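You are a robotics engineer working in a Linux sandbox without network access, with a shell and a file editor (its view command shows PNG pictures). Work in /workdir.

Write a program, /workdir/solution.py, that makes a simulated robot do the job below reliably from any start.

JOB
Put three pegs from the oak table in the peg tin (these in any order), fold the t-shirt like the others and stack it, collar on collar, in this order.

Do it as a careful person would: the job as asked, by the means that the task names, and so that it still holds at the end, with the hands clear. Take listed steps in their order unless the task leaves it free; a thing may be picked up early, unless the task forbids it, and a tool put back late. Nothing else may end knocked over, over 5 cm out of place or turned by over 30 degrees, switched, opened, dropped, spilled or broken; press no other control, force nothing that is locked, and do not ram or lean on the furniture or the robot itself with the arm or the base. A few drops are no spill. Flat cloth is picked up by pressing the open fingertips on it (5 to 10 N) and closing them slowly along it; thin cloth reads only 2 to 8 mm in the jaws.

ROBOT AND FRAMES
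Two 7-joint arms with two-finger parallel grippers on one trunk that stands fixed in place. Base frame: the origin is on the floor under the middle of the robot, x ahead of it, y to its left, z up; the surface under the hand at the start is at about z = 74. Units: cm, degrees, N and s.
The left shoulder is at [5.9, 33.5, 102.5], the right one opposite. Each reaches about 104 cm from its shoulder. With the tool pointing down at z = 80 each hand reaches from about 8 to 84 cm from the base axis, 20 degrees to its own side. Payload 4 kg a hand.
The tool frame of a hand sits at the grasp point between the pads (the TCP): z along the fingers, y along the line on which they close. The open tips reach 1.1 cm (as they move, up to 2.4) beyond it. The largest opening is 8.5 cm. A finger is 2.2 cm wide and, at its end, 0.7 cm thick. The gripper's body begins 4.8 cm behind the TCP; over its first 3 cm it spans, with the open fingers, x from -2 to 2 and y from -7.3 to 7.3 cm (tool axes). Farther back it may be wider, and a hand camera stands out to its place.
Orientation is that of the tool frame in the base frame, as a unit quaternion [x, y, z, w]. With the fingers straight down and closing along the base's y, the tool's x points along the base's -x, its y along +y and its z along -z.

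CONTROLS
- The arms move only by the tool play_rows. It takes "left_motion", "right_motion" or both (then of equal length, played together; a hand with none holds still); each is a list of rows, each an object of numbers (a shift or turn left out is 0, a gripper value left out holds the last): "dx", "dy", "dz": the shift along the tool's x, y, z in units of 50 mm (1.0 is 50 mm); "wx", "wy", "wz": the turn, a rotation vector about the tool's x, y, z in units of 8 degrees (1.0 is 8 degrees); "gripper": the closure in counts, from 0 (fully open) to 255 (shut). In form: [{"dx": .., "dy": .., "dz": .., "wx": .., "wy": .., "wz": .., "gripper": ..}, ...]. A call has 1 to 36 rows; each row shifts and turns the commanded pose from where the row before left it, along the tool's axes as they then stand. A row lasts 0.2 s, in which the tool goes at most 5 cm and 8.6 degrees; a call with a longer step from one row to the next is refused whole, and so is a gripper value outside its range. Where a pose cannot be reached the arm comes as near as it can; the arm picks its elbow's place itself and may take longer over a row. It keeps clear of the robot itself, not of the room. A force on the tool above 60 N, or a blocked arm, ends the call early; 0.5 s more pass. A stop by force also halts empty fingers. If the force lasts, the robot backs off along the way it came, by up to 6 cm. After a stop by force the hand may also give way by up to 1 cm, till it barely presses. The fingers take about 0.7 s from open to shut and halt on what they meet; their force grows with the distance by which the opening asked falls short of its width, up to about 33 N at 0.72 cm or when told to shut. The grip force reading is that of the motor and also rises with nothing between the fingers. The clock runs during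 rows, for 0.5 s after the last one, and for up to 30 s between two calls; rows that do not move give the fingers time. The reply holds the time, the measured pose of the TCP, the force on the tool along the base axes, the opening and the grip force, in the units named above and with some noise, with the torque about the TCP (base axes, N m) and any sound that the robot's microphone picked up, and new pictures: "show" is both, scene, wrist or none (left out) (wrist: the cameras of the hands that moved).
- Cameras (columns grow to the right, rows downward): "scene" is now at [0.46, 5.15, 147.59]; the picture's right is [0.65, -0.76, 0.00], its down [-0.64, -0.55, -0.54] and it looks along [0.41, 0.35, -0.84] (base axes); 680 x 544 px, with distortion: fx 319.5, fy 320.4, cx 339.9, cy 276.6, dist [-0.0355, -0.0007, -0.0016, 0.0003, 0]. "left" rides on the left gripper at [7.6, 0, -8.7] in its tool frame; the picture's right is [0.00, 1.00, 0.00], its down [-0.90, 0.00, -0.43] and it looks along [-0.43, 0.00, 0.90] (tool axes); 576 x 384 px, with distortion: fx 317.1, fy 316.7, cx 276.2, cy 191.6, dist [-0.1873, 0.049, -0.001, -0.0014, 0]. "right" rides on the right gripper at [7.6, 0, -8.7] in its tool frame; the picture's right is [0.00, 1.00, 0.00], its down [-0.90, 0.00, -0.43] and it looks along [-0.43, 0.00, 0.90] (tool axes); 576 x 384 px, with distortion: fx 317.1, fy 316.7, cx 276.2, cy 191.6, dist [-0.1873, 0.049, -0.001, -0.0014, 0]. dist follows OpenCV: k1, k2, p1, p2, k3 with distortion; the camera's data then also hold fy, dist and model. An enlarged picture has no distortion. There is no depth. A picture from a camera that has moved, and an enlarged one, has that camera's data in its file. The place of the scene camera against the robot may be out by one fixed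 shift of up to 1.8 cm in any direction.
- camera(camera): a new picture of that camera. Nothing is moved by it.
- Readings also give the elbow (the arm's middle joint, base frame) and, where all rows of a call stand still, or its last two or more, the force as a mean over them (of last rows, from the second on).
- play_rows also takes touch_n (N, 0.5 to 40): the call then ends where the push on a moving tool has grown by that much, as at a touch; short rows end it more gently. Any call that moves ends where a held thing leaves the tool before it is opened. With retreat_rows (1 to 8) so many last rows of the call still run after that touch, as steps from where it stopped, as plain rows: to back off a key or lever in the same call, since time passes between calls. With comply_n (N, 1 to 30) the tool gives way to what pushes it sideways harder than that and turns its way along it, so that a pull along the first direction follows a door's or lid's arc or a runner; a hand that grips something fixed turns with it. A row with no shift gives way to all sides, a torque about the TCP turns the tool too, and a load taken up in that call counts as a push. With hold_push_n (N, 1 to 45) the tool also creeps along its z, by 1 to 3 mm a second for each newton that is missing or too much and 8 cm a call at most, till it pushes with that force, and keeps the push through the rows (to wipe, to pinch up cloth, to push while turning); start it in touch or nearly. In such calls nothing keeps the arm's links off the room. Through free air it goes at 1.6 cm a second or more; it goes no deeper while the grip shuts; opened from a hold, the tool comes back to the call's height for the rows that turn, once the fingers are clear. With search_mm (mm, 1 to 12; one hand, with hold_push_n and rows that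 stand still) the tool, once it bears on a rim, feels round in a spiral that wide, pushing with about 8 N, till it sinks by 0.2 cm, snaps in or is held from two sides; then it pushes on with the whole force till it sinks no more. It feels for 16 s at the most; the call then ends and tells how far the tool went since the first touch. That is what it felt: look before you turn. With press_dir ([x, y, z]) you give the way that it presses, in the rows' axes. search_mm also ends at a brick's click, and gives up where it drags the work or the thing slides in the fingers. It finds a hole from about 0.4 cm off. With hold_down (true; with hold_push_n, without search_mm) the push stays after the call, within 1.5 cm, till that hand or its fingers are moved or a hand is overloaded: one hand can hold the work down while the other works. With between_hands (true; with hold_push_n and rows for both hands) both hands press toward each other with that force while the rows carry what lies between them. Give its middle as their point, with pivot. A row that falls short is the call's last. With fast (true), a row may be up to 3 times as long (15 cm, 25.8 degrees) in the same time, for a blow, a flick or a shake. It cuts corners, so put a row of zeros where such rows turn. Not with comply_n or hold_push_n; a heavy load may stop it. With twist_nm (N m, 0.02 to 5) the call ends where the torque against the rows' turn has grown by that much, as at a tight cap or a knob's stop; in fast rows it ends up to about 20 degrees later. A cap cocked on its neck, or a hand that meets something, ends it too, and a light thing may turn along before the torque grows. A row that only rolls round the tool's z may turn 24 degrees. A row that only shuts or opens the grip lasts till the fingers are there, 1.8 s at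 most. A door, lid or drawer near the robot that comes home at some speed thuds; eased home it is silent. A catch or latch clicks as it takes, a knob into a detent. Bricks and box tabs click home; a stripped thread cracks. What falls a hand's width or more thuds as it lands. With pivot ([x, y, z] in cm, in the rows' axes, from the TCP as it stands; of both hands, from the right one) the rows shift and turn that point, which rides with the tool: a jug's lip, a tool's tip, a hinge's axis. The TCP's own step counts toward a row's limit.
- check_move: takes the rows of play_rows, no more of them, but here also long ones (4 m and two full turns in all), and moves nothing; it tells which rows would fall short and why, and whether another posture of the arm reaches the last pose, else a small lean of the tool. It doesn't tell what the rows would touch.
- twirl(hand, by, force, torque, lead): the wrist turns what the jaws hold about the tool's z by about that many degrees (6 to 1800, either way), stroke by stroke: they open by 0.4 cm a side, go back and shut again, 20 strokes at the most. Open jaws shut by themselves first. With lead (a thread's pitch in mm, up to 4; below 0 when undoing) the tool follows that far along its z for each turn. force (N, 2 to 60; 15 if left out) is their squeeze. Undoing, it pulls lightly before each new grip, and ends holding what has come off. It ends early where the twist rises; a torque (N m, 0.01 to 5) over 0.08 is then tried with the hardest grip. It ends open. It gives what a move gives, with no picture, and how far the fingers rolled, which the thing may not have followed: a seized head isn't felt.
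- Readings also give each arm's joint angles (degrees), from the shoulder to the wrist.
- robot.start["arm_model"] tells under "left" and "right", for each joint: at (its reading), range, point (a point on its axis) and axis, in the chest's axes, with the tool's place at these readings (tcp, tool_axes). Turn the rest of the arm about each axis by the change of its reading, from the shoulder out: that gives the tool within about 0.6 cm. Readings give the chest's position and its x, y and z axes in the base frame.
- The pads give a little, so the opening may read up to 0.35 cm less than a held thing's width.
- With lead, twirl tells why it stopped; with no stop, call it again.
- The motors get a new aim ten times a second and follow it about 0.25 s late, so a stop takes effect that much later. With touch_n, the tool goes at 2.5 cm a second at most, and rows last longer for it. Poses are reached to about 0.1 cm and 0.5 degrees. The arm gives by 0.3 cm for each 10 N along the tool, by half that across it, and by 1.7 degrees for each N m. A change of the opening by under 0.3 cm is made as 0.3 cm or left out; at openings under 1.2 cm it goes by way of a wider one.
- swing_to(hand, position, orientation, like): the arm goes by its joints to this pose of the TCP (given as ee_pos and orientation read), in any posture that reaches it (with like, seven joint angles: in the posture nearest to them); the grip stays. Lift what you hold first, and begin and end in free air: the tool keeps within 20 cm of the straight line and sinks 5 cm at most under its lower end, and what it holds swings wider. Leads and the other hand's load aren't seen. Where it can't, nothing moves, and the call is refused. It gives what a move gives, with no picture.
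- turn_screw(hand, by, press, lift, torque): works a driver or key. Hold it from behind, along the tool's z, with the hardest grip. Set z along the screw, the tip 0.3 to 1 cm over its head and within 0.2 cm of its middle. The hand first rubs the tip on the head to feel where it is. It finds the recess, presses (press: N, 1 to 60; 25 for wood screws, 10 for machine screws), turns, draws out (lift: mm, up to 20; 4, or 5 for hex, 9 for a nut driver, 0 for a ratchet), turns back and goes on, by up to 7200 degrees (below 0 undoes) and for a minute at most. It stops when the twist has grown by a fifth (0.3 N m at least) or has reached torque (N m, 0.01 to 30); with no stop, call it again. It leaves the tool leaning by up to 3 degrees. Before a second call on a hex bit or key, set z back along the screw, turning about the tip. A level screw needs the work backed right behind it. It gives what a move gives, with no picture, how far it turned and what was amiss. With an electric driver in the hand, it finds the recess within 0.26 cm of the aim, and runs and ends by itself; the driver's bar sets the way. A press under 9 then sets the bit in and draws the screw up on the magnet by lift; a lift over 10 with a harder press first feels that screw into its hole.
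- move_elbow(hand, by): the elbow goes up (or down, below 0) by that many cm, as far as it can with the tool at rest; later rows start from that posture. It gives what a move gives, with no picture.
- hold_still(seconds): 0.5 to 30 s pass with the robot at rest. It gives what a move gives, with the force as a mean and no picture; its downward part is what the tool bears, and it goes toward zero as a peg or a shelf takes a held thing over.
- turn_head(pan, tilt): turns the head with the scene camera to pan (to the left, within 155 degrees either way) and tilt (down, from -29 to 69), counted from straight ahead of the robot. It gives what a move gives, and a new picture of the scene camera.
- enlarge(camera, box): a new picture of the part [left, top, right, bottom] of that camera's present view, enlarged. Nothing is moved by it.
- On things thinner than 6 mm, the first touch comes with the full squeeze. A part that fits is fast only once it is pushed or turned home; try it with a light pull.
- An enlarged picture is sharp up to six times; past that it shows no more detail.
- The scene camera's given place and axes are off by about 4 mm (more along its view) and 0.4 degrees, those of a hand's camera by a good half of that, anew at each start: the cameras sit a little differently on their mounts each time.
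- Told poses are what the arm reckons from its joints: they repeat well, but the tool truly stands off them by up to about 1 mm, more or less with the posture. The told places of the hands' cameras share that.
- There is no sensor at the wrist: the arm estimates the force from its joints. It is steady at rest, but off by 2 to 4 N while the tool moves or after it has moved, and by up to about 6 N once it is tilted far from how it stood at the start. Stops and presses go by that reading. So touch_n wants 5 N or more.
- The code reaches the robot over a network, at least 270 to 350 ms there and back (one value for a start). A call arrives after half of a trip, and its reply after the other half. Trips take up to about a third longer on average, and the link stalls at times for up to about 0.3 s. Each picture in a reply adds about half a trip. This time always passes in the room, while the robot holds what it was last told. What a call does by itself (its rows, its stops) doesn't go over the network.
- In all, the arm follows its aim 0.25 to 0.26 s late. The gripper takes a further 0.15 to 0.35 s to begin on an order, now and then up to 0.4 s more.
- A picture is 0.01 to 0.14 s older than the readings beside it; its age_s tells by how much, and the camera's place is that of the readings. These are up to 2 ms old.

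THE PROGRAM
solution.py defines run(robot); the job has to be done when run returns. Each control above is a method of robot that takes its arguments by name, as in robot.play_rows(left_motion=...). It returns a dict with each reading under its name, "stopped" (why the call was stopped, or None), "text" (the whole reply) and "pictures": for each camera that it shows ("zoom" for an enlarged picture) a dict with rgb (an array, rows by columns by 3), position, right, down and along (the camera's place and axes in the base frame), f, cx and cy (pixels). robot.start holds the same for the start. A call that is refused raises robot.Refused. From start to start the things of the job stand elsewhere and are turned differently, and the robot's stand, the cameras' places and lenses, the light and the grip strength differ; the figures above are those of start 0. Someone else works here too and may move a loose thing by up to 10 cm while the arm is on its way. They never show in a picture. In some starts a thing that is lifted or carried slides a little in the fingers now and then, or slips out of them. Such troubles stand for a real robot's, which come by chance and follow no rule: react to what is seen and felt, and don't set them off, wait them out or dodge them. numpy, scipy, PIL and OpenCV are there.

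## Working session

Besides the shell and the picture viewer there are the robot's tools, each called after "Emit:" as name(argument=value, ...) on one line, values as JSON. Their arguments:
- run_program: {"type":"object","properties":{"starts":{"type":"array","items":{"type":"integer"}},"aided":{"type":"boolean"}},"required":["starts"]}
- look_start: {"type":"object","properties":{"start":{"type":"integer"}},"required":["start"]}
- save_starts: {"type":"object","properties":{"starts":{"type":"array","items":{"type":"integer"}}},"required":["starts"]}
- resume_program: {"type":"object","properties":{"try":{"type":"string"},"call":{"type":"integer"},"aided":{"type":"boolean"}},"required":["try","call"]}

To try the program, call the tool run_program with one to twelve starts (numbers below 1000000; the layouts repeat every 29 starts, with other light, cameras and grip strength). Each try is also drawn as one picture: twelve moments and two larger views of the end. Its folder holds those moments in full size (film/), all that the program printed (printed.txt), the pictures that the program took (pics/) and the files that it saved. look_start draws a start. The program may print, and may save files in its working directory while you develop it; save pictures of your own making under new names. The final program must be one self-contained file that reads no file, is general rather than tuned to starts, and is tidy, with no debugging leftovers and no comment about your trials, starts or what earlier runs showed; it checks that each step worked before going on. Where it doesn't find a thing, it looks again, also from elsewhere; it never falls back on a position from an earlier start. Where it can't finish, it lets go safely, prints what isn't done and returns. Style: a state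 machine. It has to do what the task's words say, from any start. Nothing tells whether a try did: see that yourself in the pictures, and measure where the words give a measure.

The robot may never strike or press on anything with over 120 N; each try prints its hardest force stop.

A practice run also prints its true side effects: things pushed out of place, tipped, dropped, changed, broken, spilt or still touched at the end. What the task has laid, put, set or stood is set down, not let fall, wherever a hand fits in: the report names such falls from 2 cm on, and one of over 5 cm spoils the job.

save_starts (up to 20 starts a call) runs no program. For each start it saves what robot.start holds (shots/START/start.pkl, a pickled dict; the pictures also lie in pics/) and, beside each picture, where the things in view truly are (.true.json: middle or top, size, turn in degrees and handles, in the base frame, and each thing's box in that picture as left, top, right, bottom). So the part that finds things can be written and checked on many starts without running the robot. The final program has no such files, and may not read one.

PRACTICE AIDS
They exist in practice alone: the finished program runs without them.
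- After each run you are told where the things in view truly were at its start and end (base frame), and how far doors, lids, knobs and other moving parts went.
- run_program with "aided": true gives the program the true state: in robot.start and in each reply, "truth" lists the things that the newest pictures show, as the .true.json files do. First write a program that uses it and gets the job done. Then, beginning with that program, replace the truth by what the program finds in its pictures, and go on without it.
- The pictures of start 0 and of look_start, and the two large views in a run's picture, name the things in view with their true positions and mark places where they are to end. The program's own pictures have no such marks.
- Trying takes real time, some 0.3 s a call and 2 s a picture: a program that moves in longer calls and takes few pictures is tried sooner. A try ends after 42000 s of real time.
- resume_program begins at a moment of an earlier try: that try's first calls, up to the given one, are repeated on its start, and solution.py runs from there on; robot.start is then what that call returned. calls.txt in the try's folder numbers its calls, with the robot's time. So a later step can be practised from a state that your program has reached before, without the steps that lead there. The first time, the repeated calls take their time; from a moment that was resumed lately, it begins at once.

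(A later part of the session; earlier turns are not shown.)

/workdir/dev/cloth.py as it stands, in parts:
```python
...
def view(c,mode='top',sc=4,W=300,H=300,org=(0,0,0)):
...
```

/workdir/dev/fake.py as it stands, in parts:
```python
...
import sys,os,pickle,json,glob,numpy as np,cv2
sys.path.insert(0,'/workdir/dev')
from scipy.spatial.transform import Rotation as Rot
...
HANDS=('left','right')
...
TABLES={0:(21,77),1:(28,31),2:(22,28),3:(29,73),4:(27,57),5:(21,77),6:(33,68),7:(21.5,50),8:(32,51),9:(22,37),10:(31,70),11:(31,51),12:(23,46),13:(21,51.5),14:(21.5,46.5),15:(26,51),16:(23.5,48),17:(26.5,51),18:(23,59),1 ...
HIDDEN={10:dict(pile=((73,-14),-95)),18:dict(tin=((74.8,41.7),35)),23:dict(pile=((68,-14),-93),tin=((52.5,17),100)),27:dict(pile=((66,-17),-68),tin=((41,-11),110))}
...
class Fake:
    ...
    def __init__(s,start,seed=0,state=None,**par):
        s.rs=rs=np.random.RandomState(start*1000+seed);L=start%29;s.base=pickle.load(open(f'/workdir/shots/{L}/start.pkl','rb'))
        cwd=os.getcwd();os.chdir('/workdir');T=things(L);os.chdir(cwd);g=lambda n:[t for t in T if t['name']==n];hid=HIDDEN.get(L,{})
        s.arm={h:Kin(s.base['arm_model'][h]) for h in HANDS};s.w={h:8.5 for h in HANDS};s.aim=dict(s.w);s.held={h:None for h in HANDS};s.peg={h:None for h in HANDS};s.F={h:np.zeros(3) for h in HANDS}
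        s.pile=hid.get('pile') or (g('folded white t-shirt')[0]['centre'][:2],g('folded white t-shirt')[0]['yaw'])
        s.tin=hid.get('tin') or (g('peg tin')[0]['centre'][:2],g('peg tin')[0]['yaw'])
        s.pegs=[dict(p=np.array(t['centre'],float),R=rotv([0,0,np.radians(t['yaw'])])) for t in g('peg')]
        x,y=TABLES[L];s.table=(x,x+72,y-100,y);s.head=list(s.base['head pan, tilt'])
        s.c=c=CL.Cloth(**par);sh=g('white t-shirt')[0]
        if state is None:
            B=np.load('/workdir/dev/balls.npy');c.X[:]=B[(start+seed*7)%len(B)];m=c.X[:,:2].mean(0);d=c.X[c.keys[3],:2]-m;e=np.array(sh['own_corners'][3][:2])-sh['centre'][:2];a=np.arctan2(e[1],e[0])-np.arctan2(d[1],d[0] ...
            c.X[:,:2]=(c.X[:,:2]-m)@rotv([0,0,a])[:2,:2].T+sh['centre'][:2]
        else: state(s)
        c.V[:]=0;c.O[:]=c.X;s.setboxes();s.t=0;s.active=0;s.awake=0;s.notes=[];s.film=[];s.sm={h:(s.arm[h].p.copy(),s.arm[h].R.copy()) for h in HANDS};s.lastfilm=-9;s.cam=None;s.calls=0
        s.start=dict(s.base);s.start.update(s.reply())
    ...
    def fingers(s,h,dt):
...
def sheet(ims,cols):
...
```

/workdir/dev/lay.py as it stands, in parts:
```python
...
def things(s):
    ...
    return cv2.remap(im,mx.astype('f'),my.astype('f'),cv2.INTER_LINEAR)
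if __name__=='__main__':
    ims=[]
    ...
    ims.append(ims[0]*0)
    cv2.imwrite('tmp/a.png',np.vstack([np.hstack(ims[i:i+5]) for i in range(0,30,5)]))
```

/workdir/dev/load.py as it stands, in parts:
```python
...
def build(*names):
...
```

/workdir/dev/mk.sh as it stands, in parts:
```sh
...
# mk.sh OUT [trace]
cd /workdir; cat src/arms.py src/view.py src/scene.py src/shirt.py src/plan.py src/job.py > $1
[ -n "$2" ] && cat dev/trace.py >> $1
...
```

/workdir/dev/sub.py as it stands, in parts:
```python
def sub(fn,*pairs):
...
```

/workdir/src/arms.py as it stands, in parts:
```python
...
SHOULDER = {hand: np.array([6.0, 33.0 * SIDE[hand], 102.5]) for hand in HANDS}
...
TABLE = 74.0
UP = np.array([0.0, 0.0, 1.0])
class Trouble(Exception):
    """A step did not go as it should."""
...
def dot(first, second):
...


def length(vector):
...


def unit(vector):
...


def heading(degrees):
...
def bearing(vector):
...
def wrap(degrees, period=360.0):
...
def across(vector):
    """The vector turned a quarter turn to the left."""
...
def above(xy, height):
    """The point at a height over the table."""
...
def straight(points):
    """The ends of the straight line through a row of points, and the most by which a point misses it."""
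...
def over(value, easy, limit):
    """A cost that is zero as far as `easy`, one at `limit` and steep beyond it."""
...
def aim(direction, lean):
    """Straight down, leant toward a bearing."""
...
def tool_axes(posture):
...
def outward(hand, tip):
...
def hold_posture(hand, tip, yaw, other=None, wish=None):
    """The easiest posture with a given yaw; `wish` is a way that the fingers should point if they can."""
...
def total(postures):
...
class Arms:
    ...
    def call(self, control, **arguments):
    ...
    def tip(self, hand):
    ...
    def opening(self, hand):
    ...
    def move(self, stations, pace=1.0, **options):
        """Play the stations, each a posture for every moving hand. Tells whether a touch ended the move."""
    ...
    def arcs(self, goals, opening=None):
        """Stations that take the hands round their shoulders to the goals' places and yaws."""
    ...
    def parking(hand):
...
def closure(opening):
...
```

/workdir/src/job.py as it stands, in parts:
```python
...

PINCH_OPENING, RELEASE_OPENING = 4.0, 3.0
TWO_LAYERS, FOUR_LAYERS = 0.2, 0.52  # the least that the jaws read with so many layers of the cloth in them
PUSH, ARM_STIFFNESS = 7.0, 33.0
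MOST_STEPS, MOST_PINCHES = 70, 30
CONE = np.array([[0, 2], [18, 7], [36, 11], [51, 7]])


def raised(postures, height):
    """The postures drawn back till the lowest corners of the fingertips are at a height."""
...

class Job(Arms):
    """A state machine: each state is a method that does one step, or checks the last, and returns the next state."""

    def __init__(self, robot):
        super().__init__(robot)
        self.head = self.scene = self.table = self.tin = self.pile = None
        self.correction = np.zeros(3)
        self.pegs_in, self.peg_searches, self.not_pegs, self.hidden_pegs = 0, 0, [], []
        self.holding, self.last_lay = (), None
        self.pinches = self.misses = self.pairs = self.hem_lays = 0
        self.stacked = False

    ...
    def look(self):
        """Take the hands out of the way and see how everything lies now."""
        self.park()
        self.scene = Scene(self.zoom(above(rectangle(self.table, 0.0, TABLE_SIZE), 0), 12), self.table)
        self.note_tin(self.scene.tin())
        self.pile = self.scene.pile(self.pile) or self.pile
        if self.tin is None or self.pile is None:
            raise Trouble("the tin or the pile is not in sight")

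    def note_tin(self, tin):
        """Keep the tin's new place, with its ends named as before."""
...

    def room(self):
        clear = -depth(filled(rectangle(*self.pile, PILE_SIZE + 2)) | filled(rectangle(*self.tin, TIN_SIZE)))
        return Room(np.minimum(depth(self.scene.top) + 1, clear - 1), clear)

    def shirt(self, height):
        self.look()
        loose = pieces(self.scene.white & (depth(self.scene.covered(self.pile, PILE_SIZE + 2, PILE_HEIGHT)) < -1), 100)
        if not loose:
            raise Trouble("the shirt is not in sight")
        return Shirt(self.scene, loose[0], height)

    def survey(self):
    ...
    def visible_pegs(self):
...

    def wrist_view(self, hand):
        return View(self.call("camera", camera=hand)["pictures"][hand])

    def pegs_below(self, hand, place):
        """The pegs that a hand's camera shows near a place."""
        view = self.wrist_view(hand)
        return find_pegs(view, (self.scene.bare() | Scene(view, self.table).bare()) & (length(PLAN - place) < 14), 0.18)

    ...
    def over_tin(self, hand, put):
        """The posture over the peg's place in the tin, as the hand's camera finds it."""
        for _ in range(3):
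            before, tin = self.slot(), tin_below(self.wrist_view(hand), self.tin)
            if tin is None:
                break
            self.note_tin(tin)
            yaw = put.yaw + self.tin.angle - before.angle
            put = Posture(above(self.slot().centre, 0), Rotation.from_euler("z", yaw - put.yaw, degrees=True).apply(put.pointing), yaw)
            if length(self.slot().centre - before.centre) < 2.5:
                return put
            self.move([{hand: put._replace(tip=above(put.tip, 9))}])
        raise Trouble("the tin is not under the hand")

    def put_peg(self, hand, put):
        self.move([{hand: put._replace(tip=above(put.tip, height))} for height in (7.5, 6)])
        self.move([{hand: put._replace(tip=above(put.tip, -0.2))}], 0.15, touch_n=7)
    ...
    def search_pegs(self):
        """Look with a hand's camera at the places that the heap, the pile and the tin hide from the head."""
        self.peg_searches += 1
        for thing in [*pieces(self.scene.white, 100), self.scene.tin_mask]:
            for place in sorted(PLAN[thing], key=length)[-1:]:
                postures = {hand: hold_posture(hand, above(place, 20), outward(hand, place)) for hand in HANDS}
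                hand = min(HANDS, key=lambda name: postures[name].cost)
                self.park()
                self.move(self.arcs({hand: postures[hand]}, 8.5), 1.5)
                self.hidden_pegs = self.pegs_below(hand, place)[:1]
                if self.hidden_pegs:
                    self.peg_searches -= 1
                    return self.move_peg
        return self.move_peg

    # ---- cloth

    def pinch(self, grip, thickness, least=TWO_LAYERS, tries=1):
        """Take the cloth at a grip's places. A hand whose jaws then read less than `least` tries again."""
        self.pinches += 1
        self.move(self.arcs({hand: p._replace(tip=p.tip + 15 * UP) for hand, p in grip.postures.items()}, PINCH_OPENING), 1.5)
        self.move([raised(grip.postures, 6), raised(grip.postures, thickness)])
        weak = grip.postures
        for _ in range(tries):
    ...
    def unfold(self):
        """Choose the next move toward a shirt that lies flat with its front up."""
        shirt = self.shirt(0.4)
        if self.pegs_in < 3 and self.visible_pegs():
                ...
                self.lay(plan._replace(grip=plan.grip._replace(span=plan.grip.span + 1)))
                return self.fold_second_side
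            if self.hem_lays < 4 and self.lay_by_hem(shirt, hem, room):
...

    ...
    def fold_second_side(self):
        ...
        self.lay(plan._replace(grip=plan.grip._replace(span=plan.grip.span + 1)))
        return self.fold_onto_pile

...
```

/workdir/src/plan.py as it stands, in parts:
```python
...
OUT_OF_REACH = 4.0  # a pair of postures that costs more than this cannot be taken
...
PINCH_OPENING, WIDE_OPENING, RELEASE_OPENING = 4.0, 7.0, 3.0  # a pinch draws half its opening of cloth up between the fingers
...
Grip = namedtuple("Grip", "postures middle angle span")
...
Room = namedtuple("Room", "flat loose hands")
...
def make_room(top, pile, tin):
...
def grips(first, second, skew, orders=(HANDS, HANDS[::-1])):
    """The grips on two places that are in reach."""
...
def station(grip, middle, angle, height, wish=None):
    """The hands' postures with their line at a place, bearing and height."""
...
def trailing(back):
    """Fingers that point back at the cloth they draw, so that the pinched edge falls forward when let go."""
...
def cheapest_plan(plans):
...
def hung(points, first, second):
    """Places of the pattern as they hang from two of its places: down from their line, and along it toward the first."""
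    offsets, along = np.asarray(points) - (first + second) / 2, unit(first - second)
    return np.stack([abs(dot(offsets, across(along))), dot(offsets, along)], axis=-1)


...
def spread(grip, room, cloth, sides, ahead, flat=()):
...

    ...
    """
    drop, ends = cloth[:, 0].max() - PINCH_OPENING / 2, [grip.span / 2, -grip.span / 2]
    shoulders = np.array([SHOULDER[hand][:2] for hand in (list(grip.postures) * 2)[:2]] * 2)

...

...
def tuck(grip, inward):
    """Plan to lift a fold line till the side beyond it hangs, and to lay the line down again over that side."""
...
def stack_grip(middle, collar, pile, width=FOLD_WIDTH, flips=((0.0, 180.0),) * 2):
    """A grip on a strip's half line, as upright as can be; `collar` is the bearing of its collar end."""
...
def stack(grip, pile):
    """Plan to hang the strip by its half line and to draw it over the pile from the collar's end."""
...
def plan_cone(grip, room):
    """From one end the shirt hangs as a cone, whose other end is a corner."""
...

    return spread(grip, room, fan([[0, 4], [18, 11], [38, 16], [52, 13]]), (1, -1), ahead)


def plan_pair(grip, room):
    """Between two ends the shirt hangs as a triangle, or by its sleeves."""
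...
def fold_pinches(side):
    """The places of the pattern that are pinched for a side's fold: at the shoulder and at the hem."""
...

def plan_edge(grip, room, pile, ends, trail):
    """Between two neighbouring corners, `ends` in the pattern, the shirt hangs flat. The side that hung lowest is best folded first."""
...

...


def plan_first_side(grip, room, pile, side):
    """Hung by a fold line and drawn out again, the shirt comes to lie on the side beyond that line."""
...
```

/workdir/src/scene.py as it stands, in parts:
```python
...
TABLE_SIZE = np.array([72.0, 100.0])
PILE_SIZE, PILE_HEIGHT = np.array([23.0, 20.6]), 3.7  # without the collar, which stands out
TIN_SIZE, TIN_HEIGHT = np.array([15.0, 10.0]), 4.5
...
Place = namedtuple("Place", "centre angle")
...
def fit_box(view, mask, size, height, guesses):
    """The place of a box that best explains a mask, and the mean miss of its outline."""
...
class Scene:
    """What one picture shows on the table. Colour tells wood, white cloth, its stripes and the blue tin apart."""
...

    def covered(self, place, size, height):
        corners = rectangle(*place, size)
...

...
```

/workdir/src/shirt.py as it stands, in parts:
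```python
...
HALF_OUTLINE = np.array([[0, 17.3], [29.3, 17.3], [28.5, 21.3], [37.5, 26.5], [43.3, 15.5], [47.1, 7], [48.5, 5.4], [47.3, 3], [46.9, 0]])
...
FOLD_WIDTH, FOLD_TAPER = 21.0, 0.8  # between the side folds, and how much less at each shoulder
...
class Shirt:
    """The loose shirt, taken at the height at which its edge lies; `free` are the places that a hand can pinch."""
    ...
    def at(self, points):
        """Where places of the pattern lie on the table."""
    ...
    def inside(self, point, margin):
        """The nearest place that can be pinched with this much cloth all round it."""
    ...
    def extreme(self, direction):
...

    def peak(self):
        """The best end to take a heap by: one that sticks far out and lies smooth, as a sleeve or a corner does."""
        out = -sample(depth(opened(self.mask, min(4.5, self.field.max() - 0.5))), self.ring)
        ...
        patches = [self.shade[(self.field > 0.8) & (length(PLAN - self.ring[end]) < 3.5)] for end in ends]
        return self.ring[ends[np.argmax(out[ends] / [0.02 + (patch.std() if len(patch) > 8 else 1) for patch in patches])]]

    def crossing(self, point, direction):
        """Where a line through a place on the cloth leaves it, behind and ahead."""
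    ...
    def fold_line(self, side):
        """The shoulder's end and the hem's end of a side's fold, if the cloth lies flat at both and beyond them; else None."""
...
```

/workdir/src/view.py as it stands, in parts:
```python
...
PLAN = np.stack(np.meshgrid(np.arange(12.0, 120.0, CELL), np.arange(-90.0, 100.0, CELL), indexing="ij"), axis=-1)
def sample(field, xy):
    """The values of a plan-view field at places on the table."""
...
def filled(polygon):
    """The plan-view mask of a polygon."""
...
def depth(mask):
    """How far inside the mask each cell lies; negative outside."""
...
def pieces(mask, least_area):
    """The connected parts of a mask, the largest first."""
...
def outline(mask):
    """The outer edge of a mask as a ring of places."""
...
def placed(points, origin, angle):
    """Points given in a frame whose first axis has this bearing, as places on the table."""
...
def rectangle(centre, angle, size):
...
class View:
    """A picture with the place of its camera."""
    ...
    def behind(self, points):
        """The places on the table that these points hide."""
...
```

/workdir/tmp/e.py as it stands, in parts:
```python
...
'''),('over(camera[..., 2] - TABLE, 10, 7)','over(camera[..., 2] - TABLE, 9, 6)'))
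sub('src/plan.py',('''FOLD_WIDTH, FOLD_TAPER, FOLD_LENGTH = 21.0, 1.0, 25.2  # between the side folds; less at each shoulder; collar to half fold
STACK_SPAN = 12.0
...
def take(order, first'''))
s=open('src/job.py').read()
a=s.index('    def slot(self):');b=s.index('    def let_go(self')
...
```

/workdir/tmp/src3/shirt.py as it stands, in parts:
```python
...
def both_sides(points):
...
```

```bash
cd /workdir; export OMP_NUM_THREADS=1 OPENBLAS_NUM_THREADS=1
python3 - <<'E'
import sys;sys.path.insert(0,'dev')
from sub import sub
sub('src/plan.py',
("    return np.stack([abs(dot(offsets, across(along))), dot(offsets, along)], axis=-1)","    return np.stack([abs(dot(offsets, across(along))) - PINCH_OPENING / 2, dot(offsets, along)], axis=-1)"),
("drop, ends = cloth[:, 0].max() - PINCH_OPENING / 2, [","drop, ends = cloth[:, 0].max(), ["),
("[[0, 4], [18, 11], [38, 16], [52, 13]]","[[0, 4], [18, 11], [38, 16], [50, 13]]"))
sub('src/shirt.py',
("""    def peak(self):
        \"\"\"The best end to take a heap by: one that sticks far out and lies smooth, as a sleeve or a corner does.\"\"\"""",
"""    def ends(self):
        \"\"\"The ends of a heap; first those that stick far out and lie smooth, as a sleeve or a corner does.\"\"\""""),
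("return self.ring[ends[np.argmax(out[ends] / [0.02 + (patch.std() if len(patch) > 8 else 1) for patch in patches])]]",
 "return self.ring[ends[np.argsort(-out[ends] / [0.02 + (patch.std() if len(patch) > 8 else 1) for patch in patches])]]"))
sub('src/scene.py',
("""    def covered(self, place, size, height):""","""    def cloth_on(self, place):
        \"\"\"The piece of white cloth that covers a place's middle; else None.\"\"\"
        return next((piece for piece in pieces(self.white, 300) if sample(piece, self.view.behind(above(place.centre, PILE_HEIGHT)))), None)

    def pile_below(self, expected):
        \"\"\"The pile's place in a picture from straight above it; else None.\"\"\"
        piece = self.cloth_on(expected)
        if piece is None:
            return None
        place, miss = fit_box(self.view, piece, FOLDED_SIZE, PILE_HEIGHT - 1, [expected])
        return place if miss < 1 and length(place.centre - expected.centre) < 4 and abs(place.angle - expected.angle) < 12 else None

    def overhang(self, pile):
        \"\"\"How far the cloth on the pile stands out past its edges, in a picture from straight above it.\"\"\"
        piece = self.cloth_on(pile)
        if piece is None:
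            raise Trouble("the pile is not under the hand")
        eye = self.view.position
        edge = eye[:2] + (outline(piece) - eye[:2]) * (1 - (PILE_HEIGHT + 1) / (eye[2] - TABLE))
        return (abs(placed(edge - pile.centre, np.zeros(2), -pile.angle)) - FOLDED_SIZE / 2).max()

    def covered(self, place, size, height):"""),
("PILE_SIZE, PILE_HEIGHT = np.array([23.0, 20.6]), 3.7  # without the collar, which stands out",
 "FOLDED_SIZE = np.array([24.2, 21.2])\nPILE_SIZE, PILE_HEIGHT = np.array([23.0, 20.6]), 3.7  # the box that the pile's rounded edges seem to be, seen from the side"))
s=open('src/job.py').read()
s=s[:s.index("    # ---- cloth")]
s=s.replace('''PINCH_OPENING, RELEASE_OPENING = 4.0, 3.0
TWO_LAYERS''','TWO_LAYERS').replace('''CONE = np.array([[0, 2], [18, 7], [36, 11], [51, 7]])
''','''# A corner of the pattern: where it is pinched, a place out beyond it, and how far from there it is still that corner.
Corner = namedtuple("Corner", "pinch beyond leeway")
HEM = {side: Corner(np.array([1.7, 15.6 * side]), np.array([-3, 20.3 * side]), 7) for side in (1, -1)}
SLEEVE = {side: Corner(np.array([36.5, 24 * side]), np.array([39.5, 30.5 * side]), 18) for side in (1, -1)}
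# The pairs of corners to hang the shirt by, each with a cost: the hem tends to roll up, the shoulders to flop over.
EDGES = ((SLEEVE[1], HEM[1], 0), (SLEEVE[-1], HEM[-1], 0), (HEM[1], HEM[-1], 2), (SLEEVE[1], SLEEVE[-1], 4))
''').replace('''class Job(Arms):''','''def shortfall(opening):
    """How much less far the fingers reach at an opening than when they are nearly shut."""
    return np.interp(opening, [4, 5, 6, 7, 8.5], [0, 0.15, 0.35, 0.62, 1.15])


class Job(Arms):''').replace('''self.head = self.scene = self.table = self.tin = self.pile = None''','''self.head = self.scene = self.table = self.tin = self.pile = self.room = None''').replace('''        self.holding, self.last_lay = (), None
        self.pinches = self.misses = self.pairs = self.hem_lays = 0
''','''        self.holding, self.last_lay, self.second_side, self.target = (), None, None, None
        self.pinches = self.misses = self.pairs = self.hangs = self.tin_misses = 0
''').replace('''            raise Trouble("the tin or the pile is not in sight")
''','''            raise Trouble("the tin or the pile is not in sight")
        self.room = make_room(self.scene.top, self.pile, self.tin)
''').replace('''    def room(self):
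        clear = -depth(filled(rectangle(*self.pile, PILE_SIZE + 2)) | filled(rectangle(*self.tin, TIN_SIZE)))
        return Room(np.minimum(depth(self.scene.top) + 1, clear - 1), clear)

    def shirt(self, height):
        self.look()
        loose = pieces(self.scene.white & (depth(self.scene.covered(self.pile, PILE_SIZE + 2, PILE_HEIGHT)) < -1), 100)
        if not loose:
            raise Trouble("the shirt is not in sight")
        return Shirt(self.scene, loose[0], height)
''','''    def loose_cloth(self):
        self.look()
        return pieces(self.scene.white & (depth(self.scene.covered(self.pile, PILE_SIZE + 2, PILE_HEIGHT)) < -1), 100)

    def shirt(self, height):
        loose = self.loose_cloth()
        if not loose:
            raise Trouble("the shirt is not in sight")
        return Shirt(self.scene, loose[0], height, self.room.hands < 1.5)

    def wrist_view(self, hand):
        return View(self.call("camera", camera=hand)["pictures"][hand])

    def look_down(self, place, height):
        """Take a hand's camera over a place. Tells which hand that is."""
        ways = {hand: outward(hand, place) for hand in HANDS}
        postures = {hand: hold_posture(hand, above(place - 0.3 * height * heading(way), height), way, wish=aim(way, 24)) for hand, way in ways.items()}
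        hand = min(HANDS, key=lambda name: postures[name].cost + length(place - SHOULDER[name][:2]) / 50)
        self.park()
        self.move(self.arcs({hand: postures[hand]}, 8.5) + [{hand: postures[hand]}], 1.5)
        return hand
''').replace('''    def wrist_view(self, hand):
        return View(self.call("camera", camera=hand)["pictures"][hand])

    def pegs_below''','''    def pegs_below''').replace('''                postures = {hand: hold_posture(hand, above(place, 20), outward(hand, place)) for hand in HANDS}
                hand = min(HANDS, key=lambda name: postures[name].cost)
                self.park()
                self.move(self.arcs({hand: postures[hand]}, 8.5), 1.5)
                self.hidden_pegs = self.pegs_below(hand, place)[:1]
''','''                self.hidden_pegs = self.pegs_below(self.look_down(place, 22), place)[:1]
''').replace('''            self.move([{hand: put._replace(tip=above(put.tip, 9))}])
        raise Trouble("the tin is not under the hand")''','''            self.move([{hand: put._replace(tip=above(put.tip, 9))}])
        self.tin_misses += 1
        if self.tin_misses < 2:
            raise Trouble("the tin is not under the hand")
        return put''').replace('''"""The posture over the peg's place in the tin, as the hand's camera finds it."""''','''"""The posture over the peg's place in the tin, as the hand's camera finds it or, failing that twice, the head's."""''')
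s+='''    # ---- handling cloth

    def pinch(self, grip, thickness, opening=PINCH_OPENING, least=TWO_LAYERS, tries=2):
        """Take the cloth at a grip's places. A hand whose jaws then read less than `least` tries again."""
        self.pinches += 1
        self.move(self.arcs({hand: p._replace(tip=p.tip + 15 * UP) for hand, p in grip.postures.items()}, opening), 1.5)
        self.move([raised(grip.postures, 6), raised(grip.postures, thickness)])
        weak = grip.postures
        for attempt in range(tries):
            self.press(weak, opening)
            self.shut(weak, opening, attempt > 0)
            weak = {hand: posture for hand, posture in weak.items() if self.opening(hand) < least}
            if not weak:
                self.holding, self.misses, self.last_lay = tuple(grip.postures), 0, None
                return
            self.move([{hand: p._replace(opening=opening) for hand, p in raised(weak, rise).items()} for rise in (0.3, 0.5, 0.7, 0.9, thickness)])
        self.let_go(tuple(grip.postures))
        self.misses += 1
        raise Trouble("a pinch took too little cloth")

    def press(self, postures, opening):
        """Press the open fingertips on the cloth."""
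        free = {hand: self.now[hand + "_contact_force"][2] for hand in postures}
        self.move([raised(postures, -shortfall(opening))], 0.15)
        for _ in range(3):
            lacks = {hand: PUSH - (self.now[hand + "_contact_force"][2] - free[hand]) for hand in postures}
            if all(-8 < lack < 3.5 for lack in lacks.values()):
                break
            self.call("play_rows", **{hand + "_motion": [{"dz": lack / ARM_STIFFNESS / 5}] for hand, lack in lacks.items()})

    def shut(self, hands, opening, patient):
        """Close the fingertips slowly along the cloth, and rise as they grow longer. Rows that do not stir wait for the fingers."""
        step, stir, waits = (1.0, 0.0, 0) if patient else (0.67, 0.02, 3)
        widths = np.maximum(opening - step * np.arange(1, opening / step + 1 + waits), 0)
        rises = shortfall(np.minimum(widths + 2.5 * step, opening)) - shortfall(np.minimum(widths + 1.5 * step, opening))
        rows = [{"gripper": closure(width), "dz": -rise / 5, "dx": stir * (-1) ** index} for index, (width, rise) in enumerate(zip(widths, rises))]
        self.call("play_rows", **{hand + "_motion": rows for hand in hands})

    def let_go(self, hands, stations=()):
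        """Follow the stations, open the fingers at the last and back them out."""
        last = stations[-1] if stations else {hand: self.posture(hand) for hand in hands}
        out = [{hand: p._replace(tip=p.tip - back * p.pointing + rise * UP, opening=RELEASE_OPENING) for hand, p in last.items()}
               for back, rise in ((0, 0.1), (0, 0.2), (0, 0.3), (0, 0.4), (3.5, 0.4), (4, 4.5))]
        self.move([*stations, *out])
        self.holding = ()

    def lay(self, plan, taut=0.0):
        """Take the pinched cloth along a planned way. At its top the hands part, till the cloth is taut or `taut` long."""
        grip, stops = plan.grip, plan.stops
        if len(stops) == 6:
            self.move([station(grip, *stop) for stop in stops[:3]], 1.5)
            if taut > grip.span + 1:
                felt = self.move([station(grip._replace(span=taut), *stops[2])], 0.3, touch_n=5)
                grip = grip._replace(span=length(self.tip("left") - self.tip("right")) - 1.0 * felt)
            stops = stops[3:]
        stations = [station(grip, *stop) for stop in stops[:-2]] + [station(grip, *stop, trailing(plan.back)) for stop in stops[-2:]]
        for hand, posture in stations[-1].items():
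            lowest = abs(tool_axes(posture).as_matrix()[2, :2]) @ [1.1, RELEASE_OPENING / 2 + 0.7]
            stations[-1][hand] = posture._replace(tip=posture.tip + max(lowest - 0.6, 0) * UP)
        try:
            self.let_go(self.holding, stations)
        except Trouble:
            if max(length(self.tip(hand) - posture.tip) for hand, posture in stations[-1].items()) > 8:
                raise
            self.let_go(self.holding, stations[-1:])
        self.last_lay = plan._replace(grip=grip)

    def hold_at(self, shirt, end, margin=1.9):
        """Where to pinch the cloth by a place on its edge: farther in after each miss."""
        return shirt.inside(end, margin + 0.7 * self.misses)

    # ---- spreading the shirt

    def unfold(self):
        """Choose the next move toward a shirt that lies flat with its front up and one side folded under."""
        shirt = self.shirt(0.4)
        if self.pegs_in < 3 and self.visible_pegs():
            return self.move_peg
        if shirt.place and self.hangs < 6:
            if shirt.face_up and self.fold_first_side(shirt):
                return self.fold_second_side
            if self.lay_by_edge(shirt):
                return self.unfold
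        self.hangs = 0
        if self.last_lay is None or self.pairs >= 4 or self.misses > 1 or not self.lay_by_pair(shirt):
            self.lay_by_end(shirt)
        return self.unfold

    def lay_by_end(self, shirt):
        """Hang the shirt from one end: what hangs lowest is then a corner."""
        reachable = (grips(self.hold_at(shirt, end), shirt.centre, 45, [(hand,) for hand in HANDS]) for end in shirt.ends())
        plan = cheapest_plan(plan_cone(grip, self.room) for grip in next(filter(None, reachable), []))
        if plan is None:
            raise Trouble("the shirt is out of reach")
        self.pinch(plan.grip, 1.6)
        self.lay(plan)
        self.pairs = 0

    def lay_by_pair(self, shirt):
        """Hang the shirt between an end that was held and the one that hung lowest. Tells whether it could."""
        back, aside, one_hand = heading(self.last_lay.back), heading(self.last_lay.stops[-1][1]), len(self.last_lay.grip.postures) == 1
        for way in (0,) if one_hand else (1, -1) if self.pairs == 1 else (-1, 1):
            held = shirt.extreme(way * aside - 0.6 * back)
            lowest = shirt.ring[length(shirt.ring - held).argmax()] if one_hand else shirt.extreme(back)
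            options = grips(self.hold_at(shirt, held), self.hold_at(shirt, lowest), 45) if length(held - lowest) > 24 else []
            plan = cheapest_plan(plan_pair(grip._replace(span=grip.span + 4), self.room) for grip in options)
            if plan:
                self.pinch(plan.grip, 1.8)
                self.lay(plan._replace(grip=plan.grip._replace(span=plan.grip.span - 5)), plan.grip.span + 6)
                self.pairs += 1
                return True
        return False

    def lay_by_edge(self, shirt):
        """Hang the shirt by two neighbouring corners and lay it out front up. Tells whether it could."""
        options = []
        for *corners, cost in EDGES:
            ends = np.array([corner.pinch for corner in corners])
            first, second = places = np.array([self.hold_at(shirt, end, 1.6) for end in shirt.at([corner.beyond for corner in corners])])
            cost += 2 * over(length(places - shirt.at(ends)) / [corner.leeway for corner in corners], 0.4, 1).sum()
            if self.last_lay and length(places.mean(axis=0) - self.last_lay.stops[-1][0]) < 8:
                cost += 2
            trail = np.sign(dot(across(first - second), shirt.centre - first)) * (1 if shirt.face_up else -1)
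            options += [(cost, grip, ends, trail) for grip in grips(first, second, 45) if cost < 12 and grip.span > 24]
        best, taut = None, 0
        for cost, grip, ends, trail in sorted(options, key=lambda option: option[0] + total(option[1].postures)):
            if best is None or cost + total(grip.postures) + 1.5 < best.cost:
                plan = plan_edge(grip, self.room, self.pile, ends, trail)
                if best is None or plan.cost + cost < best.cost:
                    best, taut = plan._replace(cost=plan.cost + cost), length(ends[0] - ends[1]) + 1.5
        if best:
            self.pinch(best.grip, 1.4)
            self.lay(best, taut)
            self.hangs += 1
        return best is not None

    # ---- folding

    def fold_grips(self, shoulder, hem):
        """The grips on a fold line, a little in from its ends."""
        inward = unit(shoulder - hem) * (1 + 0.3 * self.misses)
        return grips(shoulder - 2.3 * inward, hem + 1.9 * inward, 25)

    def fold_first_side(self, shirt):
        """Fold one side under, and lay the shirt where the rest can be done. Tells whether it could."""
        lines = {side: shirt.fold_line(side) for side in (1, -1)}
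        plans = [(plan_first_side(grip, self.room, self.pile, side), side) for side, line in lines.items() if line for grip in self.fold_grips(*line)]
        plan, side = min(plans, key=lambda option: option[0].cost, default=(None, 0))
        if plan is None or plan.cost > 7 + 1.5 * self.hangs:
            return False
        self.pinch(plan.grip, 1.2)
        self.lay(plan, length(np.subtract(*fold_pinches(side))) + 2.5)
        self.hangs, self.second_side = self.hangs + 1, -side
        return True

    def folded_edges(self, shirt):
        """Where the cloth's two long edges lie, station by station from the hem to the shoulder."""
        middle, angle, _ = self.last_lay.stops[-1]
        line = placed(np.linspace([-18, 0], [17, 0], 15), middle + 9 * heading(self.last_lay.back), angle)
        if sample(shirt.field, line).min() < 1:
            raise Trouble("the shirt does not lie where it was laid")
        return np.array([shirt.crossing(point, heading(self.last_lay.back)) for point in line]).transpose(1, 0, 2)

    def fold_second_side(self):
        shirt, inward = self.shirt(1.0), heading(self.last_lay.back)
        hem, shoulder, crooked = straight(self.folded_edges(shirt)[0])
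        even = shirt.place and shirt.face_up and shirt.fold_line(self.second_side)
        if crooked > 1.8 or not even:
            raise Trouble("the first side fold is not straight, or the rest is not flat")
        shoulder, hem = shoulder + (FOLD_WIDTH - 0.4 - FOLD_TAPER) * inward, hem + (FOLD_WIDTH - 0.4) * inward
        along = unit(shoulder - hem)
        uneven = dot(even[0] - shoulder, across(along)) * dot(across(along), inward)
        if abs(uneven) > 2.4:
            raise Trouble(f"the collar would lie {abs(uneven):.1f} cm from the middle")
        hem, shoulder = shirt.crossing((shoulder + hem) / 2 + np.clip(0.6 * uneven, -1, 1) * inward, along)
        plan = cheapest_plan(tuck(grip._replace(span=grip.span + 1), bearing(along) + 90 * np.sign(dot(across(along), -inward)))
                             for grip in self.fold_grips(shoulder, hem))
        if plan is None:
            raise Trouble("the second side is out of reach")
        self.pinch(plan.grip, 1.2)
        self.lay(plan)
        return self.fold_onto_pile

    def fold_onto_pile(self):
        shirt = self.shirt(1.2)
        edges = self.folded_edges(shirt)
        hem, shoulder, crooked = straight(edges.mean(axis=0))
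        widths, along = length(edges[0] - edges[1]), unit(shoulder - hem)
        if crooked > 1.5 or abs(np.median(widths) - FOLDED_SIZE[1]) > 2.2 or widths.max() > FOLDED_SIZE[1] + 3.2:
            raise Trouble(f"the strip is {widths.min():.1f} to {widths.max():.1f} cm wide")
        ends = shirt.crossing((hem + shoulder) / 2, along)[0], shirt.extreme(along)
        sides = shirt.crossing(hem + (dot(np.mean(ends, axis=0) - hem, along) - 0.6) * along, across(along))
        self.target = self.pile_from_above().pile_below(self.pile) or self.pile
        self.park()
        plan = cheapest_plan(stack(stack_grip(sides.mean(axis=0), bearing(along), self.target, length(sides[1] - sides[0]), flips), self.target)
                             for flips in product(([0.0], [180.0]), repeat=2))
        if total(plan.grip.postures) > 2 * OUT_OF_REACH:
            raise Trouble("the strip is out of reach")
        self.pinch(plan.grip, 2.2, WIDE_OPENING, FOUR_LAYERS, 4)
        self.lay(plan)
        return self.check_stack

    def pile_from_above(self):
        return Scene(self.wrist_view(self.look_down(self.pile.centre, 30)), self.table)

    def check_stack(self):
        overhang = self.pile_from_above().overhang(self.target)
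        if overhang > 2.7:
            print(f"The shirt stands out past the pile by {overhang:.1f} cm.")
            return None
        self.stacked = True
        return None

    # ---- troubles

    def recover(self, state):
        """Put down what the hands still hold, and choose the state to go on from."""
        if not self.holding:
            return state if 0 < self.misses < 3 or state not in (self.fold_second_side, self.fold_onto_pile) else self.unfold
        self.pairs = self.hangs = 0
        with suppress(Trouble):
            self.lay_by_one_hand()
        if self.holding:
            self.grip(self.holding, RELEASE_OPENING)
            self.holding = ()
        return self.unfold

    def lay_by_one_hand(self):
        """Lay the hanging shirt out with the hand that holds it best, once the other one is out of the way."""
        hand = max(self.holding, key=lambda name: (self.opening(name) > 0.08, name == "left"))
        if self.opening(hand) < 0.08 or self.tip(hand)[2] < TABLE + 8:
            return
        for other in set(self.holding) - {hand}:
            self.grip([other], RELEASE_OPENING)
            self.move(self.arcs({other: self.parking(other)}), 1.5)
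        now, self.holding = self.posture(hand), (hand,)
        plan = plan_cone(Grip({hand: now}, now.tip[:2], now.yaw, 0.0), self.room)
        self.lay(plan._replace(stops=plan.stops[1:2] + plan.stops[1:]))


def run(robot):
    Job(robot).run()
'''
open('src/job.py','w').write(s)
E
cat > dev/mc.py <<'E'
"""mc.py N LAYOUTS: the planner on an ideal shirt."""
import sys,os,types,time;sys.path.insert(0,'/workdir/dev')
from load import build,sheet,label
from fake import TABLES,HIDDEN
from lay import things
globals().update(build('arms','view','scene','shirt','plan','job'))
def shape(mask,free,place=None,up=True):
    s=Shirt.__new__(Shirt);s.mask=mask;s.free=free;s.field=depth(mask);s.ring=outline(mask);s.centre=PLAN[mask].mean(0);s.face_up=up;s.place=place;s.shade=0*s.field;return s
FULL=both_sides(HALF_OUTLINE)
def layout(L):
    T=things(L);g=lambda n:[t for t in T if t['name']==n];hid=HIDDEN.get(L,{})
    pile=hid.get('pile') or (g('folded white t-shirt')[0]['centre'][:2],g('folded white t-shirt')[0]['yaw'])
    tin=hid.get('tin') or (g('peg tin')[0]['centre'][:2],g('peg tin')[0]['yaw']);x,y=TABLES[L]
    return np.array([x+36,y-50.]),Place(np.array(pile[0],float),pile[1]+90.),Place(np.array(tin[0],float),tin[1]),np.array(g('white t-shirt')[0]['centre'][:2])
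class Ideal(Job):
    def __init__(s,L):
        Job.__init__(s,types.SimpleNamespace(start={}));s.table,s.pile,s.tin,s.heap=layout(L);s.scene=types.SimpleNamespace(top=filled(rectangle(s.table,0.,TABLE_SIZE)));s.out=[];s.polys=[];s.pegs_in=3
        if os.environ.get('NOTIN'): s.tin=Place(np.array([110.,-80]),0.)
        s.room=make_room(s.scene.top,s.pile,s.tin)
    def shirt(s,h): return s.cur
    def park(s): pass
    def pile_from_above(s): return types.SimpleNamespace(pile_below=lambda p:p)
    def pinch(s,grip,*a): s.g=total(grip.postures)
    def lay(s,plan,taut=None):
        s.last_lay=plan;w=max(total(station(plan.grip,*st)) for st in plan.stops[:-2]);e=total(station(plan.grip,*plan.stops[-1],trailing(plan.back)))
        s.out.append(f'{s.kind}{float(plan.cost):.0f}'+(f'(!{max(w,e):.0f})' if max(w,e)>3 else ''))
    def put(s,poly,place=None,up=True):
        s.polys.append(poly);m=filled(poly)&(depth(s.scene.top)>-3.5)&(depth(filled(rectangle(*s.pile,PILE_SIZE+2)))<-1);s.cur=shape(pieces(m,100)[0],s.room.hands<1.5,place,up)
    def lying(s,rs,noise):
        p=s.last_lay;t=rs.randn()*noise*1.5;return partial(laid,p.stops[-1][0]+rs.randn(2)*noise*.7,p.stops[-1][1]+t,p.back+t)
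def pose(ly,ends,pts=None):
    a,b=ly(hung(np.array([[0.,0],[48,0]]),*ends));return Place(a,bearing(b-a))
def trial(L,seed):
    j=Ideal(L);rs=np.random.RandomState(seed+100*L);G=globals();seen={}
    def spy(grip,room,pile,ends,trail,f=Job.lay_by_edge.__globals__['plan_edge']):
        p=f(grip,room,pile,ends,trail);seen[id(p.grip)]=ends;return p
    g=Job.lay_by_edge.__globals__;old=g['plan_edge'];g['plan_edge']=spy
    try:
        a=rs.uniform(0,360);j.put(placed([[13,1],[13,-1],[3,-9],[-7,-7],[-9,3],[0,9]],j.heap,a));j.kind='end';j.lay_by_end(j.cur)
        j.put(j.lying(rs,2)(both_sides([[-1,2],[18,7],[36,11],[50,5]])))
        for i in range(3):
            j.kind='pair'
            if j.lay_by_pair(j.cur): break
            j.kind='end';j.lay_by_end(j.cur);j.put(j.lying(rs,2)(both_sides([[-1,2],[18,7],[36,11],[50,5]])))
        ly=j.lying(rs,1.5);k=rs.choice([-1,1])
        if rs.rand()<.5: ends=np.array([[33,24.],[33,-24]]);P=both_sides([[0,17.3],[26,17.3],[27,22],[33,26.5],[35,25]])
        else: ends=np.array([[36.5,24],[1.7,-15.6]])[::k];P=np.array([[0,-17.3],[3,-13],[36,26],[37.5,26.5],[43.3,15.5],[48,5],[48,-5],[43.3,-15.5],[37.5,-26.5],[28.5,-21.3],[29.3,-17.3]])
        if len(P)==10: pl=pose(ly,ends)
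        else:
            a,b,c=ly(hung(np.array([[10.,-15],[45,-15],[45,0]]),*ends));an=bearing(b-a);m=np.sign(dot(across(b-a),c-b));P=P*[1,m];pl=Place(a-placed([[10,-15*m]],np.zeros(2),an)[0],an)
        j.put(placed(P,*pl),pl,rs.rand()<.5);state=j.unfold;r='FAIL steps'
        for i in range(9):
            j.kind={'unfold':'u','fold_second_side':'second','fold_onto_pile':'stack'}[state.__name__];n=len(j.out)
            try: nxt=state()
            except Trouble as e: j.out.append(f'[{e}]'[:32]);state=j.unfold;continue
            if nxt==j.check_stack: r=f"ok {len([o for o in j.out if o[0]!='['])} turn {wrap(j.last_lay.grip.angle-90-j.pile.angle):.0f}";break
            p=j.last_lay
            if nxt==j.fold_second_side:
                k=-j.second_side;j.out[-1]='first'+j.out[-1][1:];a,b=j.lying(rs,.8)(hung(np.array([[0.,0],[48,0]]),*fold_pinches(k)));pl=Place(a,bearing(b-a))
                j.put(placed(np.array([[0,10.9],[45.7,10.3],*HALF_OUTLINE[5:],*(HALF_OUTLINE[::-1]*[1,-1])])*[1,k],*pl),pl)
            elif nxt==j.fold_onto_pile: j.put(placed(both_sides([[0,10.7],[45.7,10.3],*HALF_OUTLINE[5:]]),*pl),pl)
            elif id(p.grip) in seen:
                ends=seen[id(p.grip)];j.out[-1]=('side' if ends[0,1]*ends[1,1]>0 else 'hem' if ends[0,0]<5 else 'top')+j.out[-1][1:]
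                a,b=j.lying(rs,1.5)(hung(np.array([[5.,0],[30,0]]),*ends));pl=Place(a-5*unit(b-a),bearing(b-a));j.put(placed(FULL,*pl),pl)
            else: r='FAIL lost';break
            state=nxt
    except Trouble as e: r='FAIL '+str(e)
    g['plan_edge']=old
    return j,f"{L} {r} | "+' '.join(j.out)
def canvas(j):
    im=np.full((230,330,3),255,'u1');P=lambda p:np.stack([(90-np.asarray(p)[...,1])*2,(115-np.asarray(p)[...,0])*2],-1).round().astype('i4')
    def poly(p,c,t=1): cv2.polylines(im,[P(p)],True,c,t)
    poly(rectangle(j.table,0.,TABLE_SIZE),(0,90,160));poly(rectangle(*j.pile,PILE_SIZE),(0,0,0));poly(rectangle(*j.tin,TIN_SIZE),(255,0,0));poly([j.pile.centre,j.pile.centre+12*heading(j.pile.angle)],(0,0,0))
    for h in HANDS: cv2.circle(im,P(SHOULDER[h][:2]).tolist(),4,(0,0,255),-1)
    return im,poly
def one(a):
    t=time.process_time();j,r=trial(*a);im,poly=canvas(j)
    for p,c in zip(j.polys[-3:],((200,200,200),(0,160,0),(0,0,255))): poly(p,c)
    cv2.putText(im,r[:16],(3,14),0,.5,(0,0,0));print(r,f'{time.process_time()-t:.0f}s',flush=True);return cv2.resize(im,None,fx=.8,fy=.8,interpolation=cv2.INTER_AREA)
if __name__=='__main__':
    from multiprocessing import Pool
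    cv2.imwrite('tmp/a.png',sheet(Pool(2).map(one,[(L,s) for L in map(int,sys.argv[2:]) for s in range(int(sys.argv[1]))],1),6))
E
time python3 dev/mc.py 1 7 14 25 18
```

```text
7 ok 6 turn -93 | end0 pair1 side2 first2 second0 stack4 3s
14 ok 6 turn 12 | end0 pair1 side2 first1 second1 stack2 3s
25 ok 6 turn -77 | end0 pair0 side1 first1 second0 stack4 3s
18 ok 6 turn -51 | end0 pair0 side1 first1 second1 stack2 3s
real	0m7.104s
user	0m12.620s
sys	0m0.328s
```

```bash
cd /workdir; export OMP_NUM_THREADS=1 OPENBLAS_NUM_THREADS=1; time python3 dev/mc.py 1 $(seq 0 28) | sort -n | cut -c1-170
```

```text
0 ok 6 turn -67 | end0 pair2 side2 first6 second2 stack5 3s
1 ok 6 turn -27 | end0 pair1 side1 first2 second1 stack8 3s
2 ok 6 turn 87 | end0 pair0 side1 first2 second0 stack6 3s
3 ok 6 turn 4 | end0 pair1 side1 first2 second1 stack2 3s
4 ok 6 turn -99 | end0 pair1 side3 first2 second0 stack5 3s
5 ok 6 turn 30 | end0 pair2 side2 first3 second1 stack3 3s
6 ok 6 turn -107 | end0 pair3 side4 first4 second2 stack5 3s
7 ok 6 turn -93 | end0 pair1 side2 first2 second0 stack4 3s
8 ok 6 turn 21 | end0 pair1 side2 first3 second1 stack2 3s
9 ok 6 turn -7 | end0 pair1 side1 first2 second1 stack3 3s
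10 ok 6 turn -85 | end0 pair1 side4 first2 second0 stack4 3s
11 ok 6 turn 18 | end0 pair2 side2 first3 second2 stack2 3s
12 ok 6 turn 7 | end0 pair0 side1 first2 second0 stack3 3s
13 ok 6 turn -5 | end0 pair1 side1 first2 second1 stack2 4s
14 ok 6 turn 12 | end0 pair1 side2 first1 second1 stack2 3s
15 ok 6 turn -84 | end0 pair1 side3 first1 second0 stack4 3s
16 ok 6 turn -84 | end0 pair0 side1 first1 second0 stack4 3s
17 ok 6 turn -80 | end0 pair1 side2 first2 second0 stack4 3s
18 ok 6 turn -51 | end0 pair0 side1 first1 second1 stack2 3s
19 ok 6 turn 43 | end0 pair0 side1 first2 second0 stack2 3s
20 ok 6 turn -82 | end0 pair0 side1 first2 second0 stack3 3s
21 ok 6 turn -32 | end0 pair1 side1 first2 second1 stack2 3s
22 ok 6 turn 1 | end0 pair3 side2 first4 second1 stack2 3s
23 ok 8 turn -9 | end1 pair9(!4) hem7 side5 side3 first10 second11(!9) stack4 5s
24 ok 6 turn -12 | end0 pair1 side2 first3 second2 stack3 3s
25 ok 6 turn -77 | end0 pair0 side1 first1 second0 stack4 3s
26 ok 6 turn -71 | end0 pair2 side2 first3 second1 stack4 4s
27 ok 6 turn -11 | end0 pair1 side1 first2 second0 stack2 4s
28 ok 6 turn 0 | end0 pair1 side2 first3 second1 stack2 4s
real	0m48.376s
user	1m32.468s
sys	0m1.221s
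```

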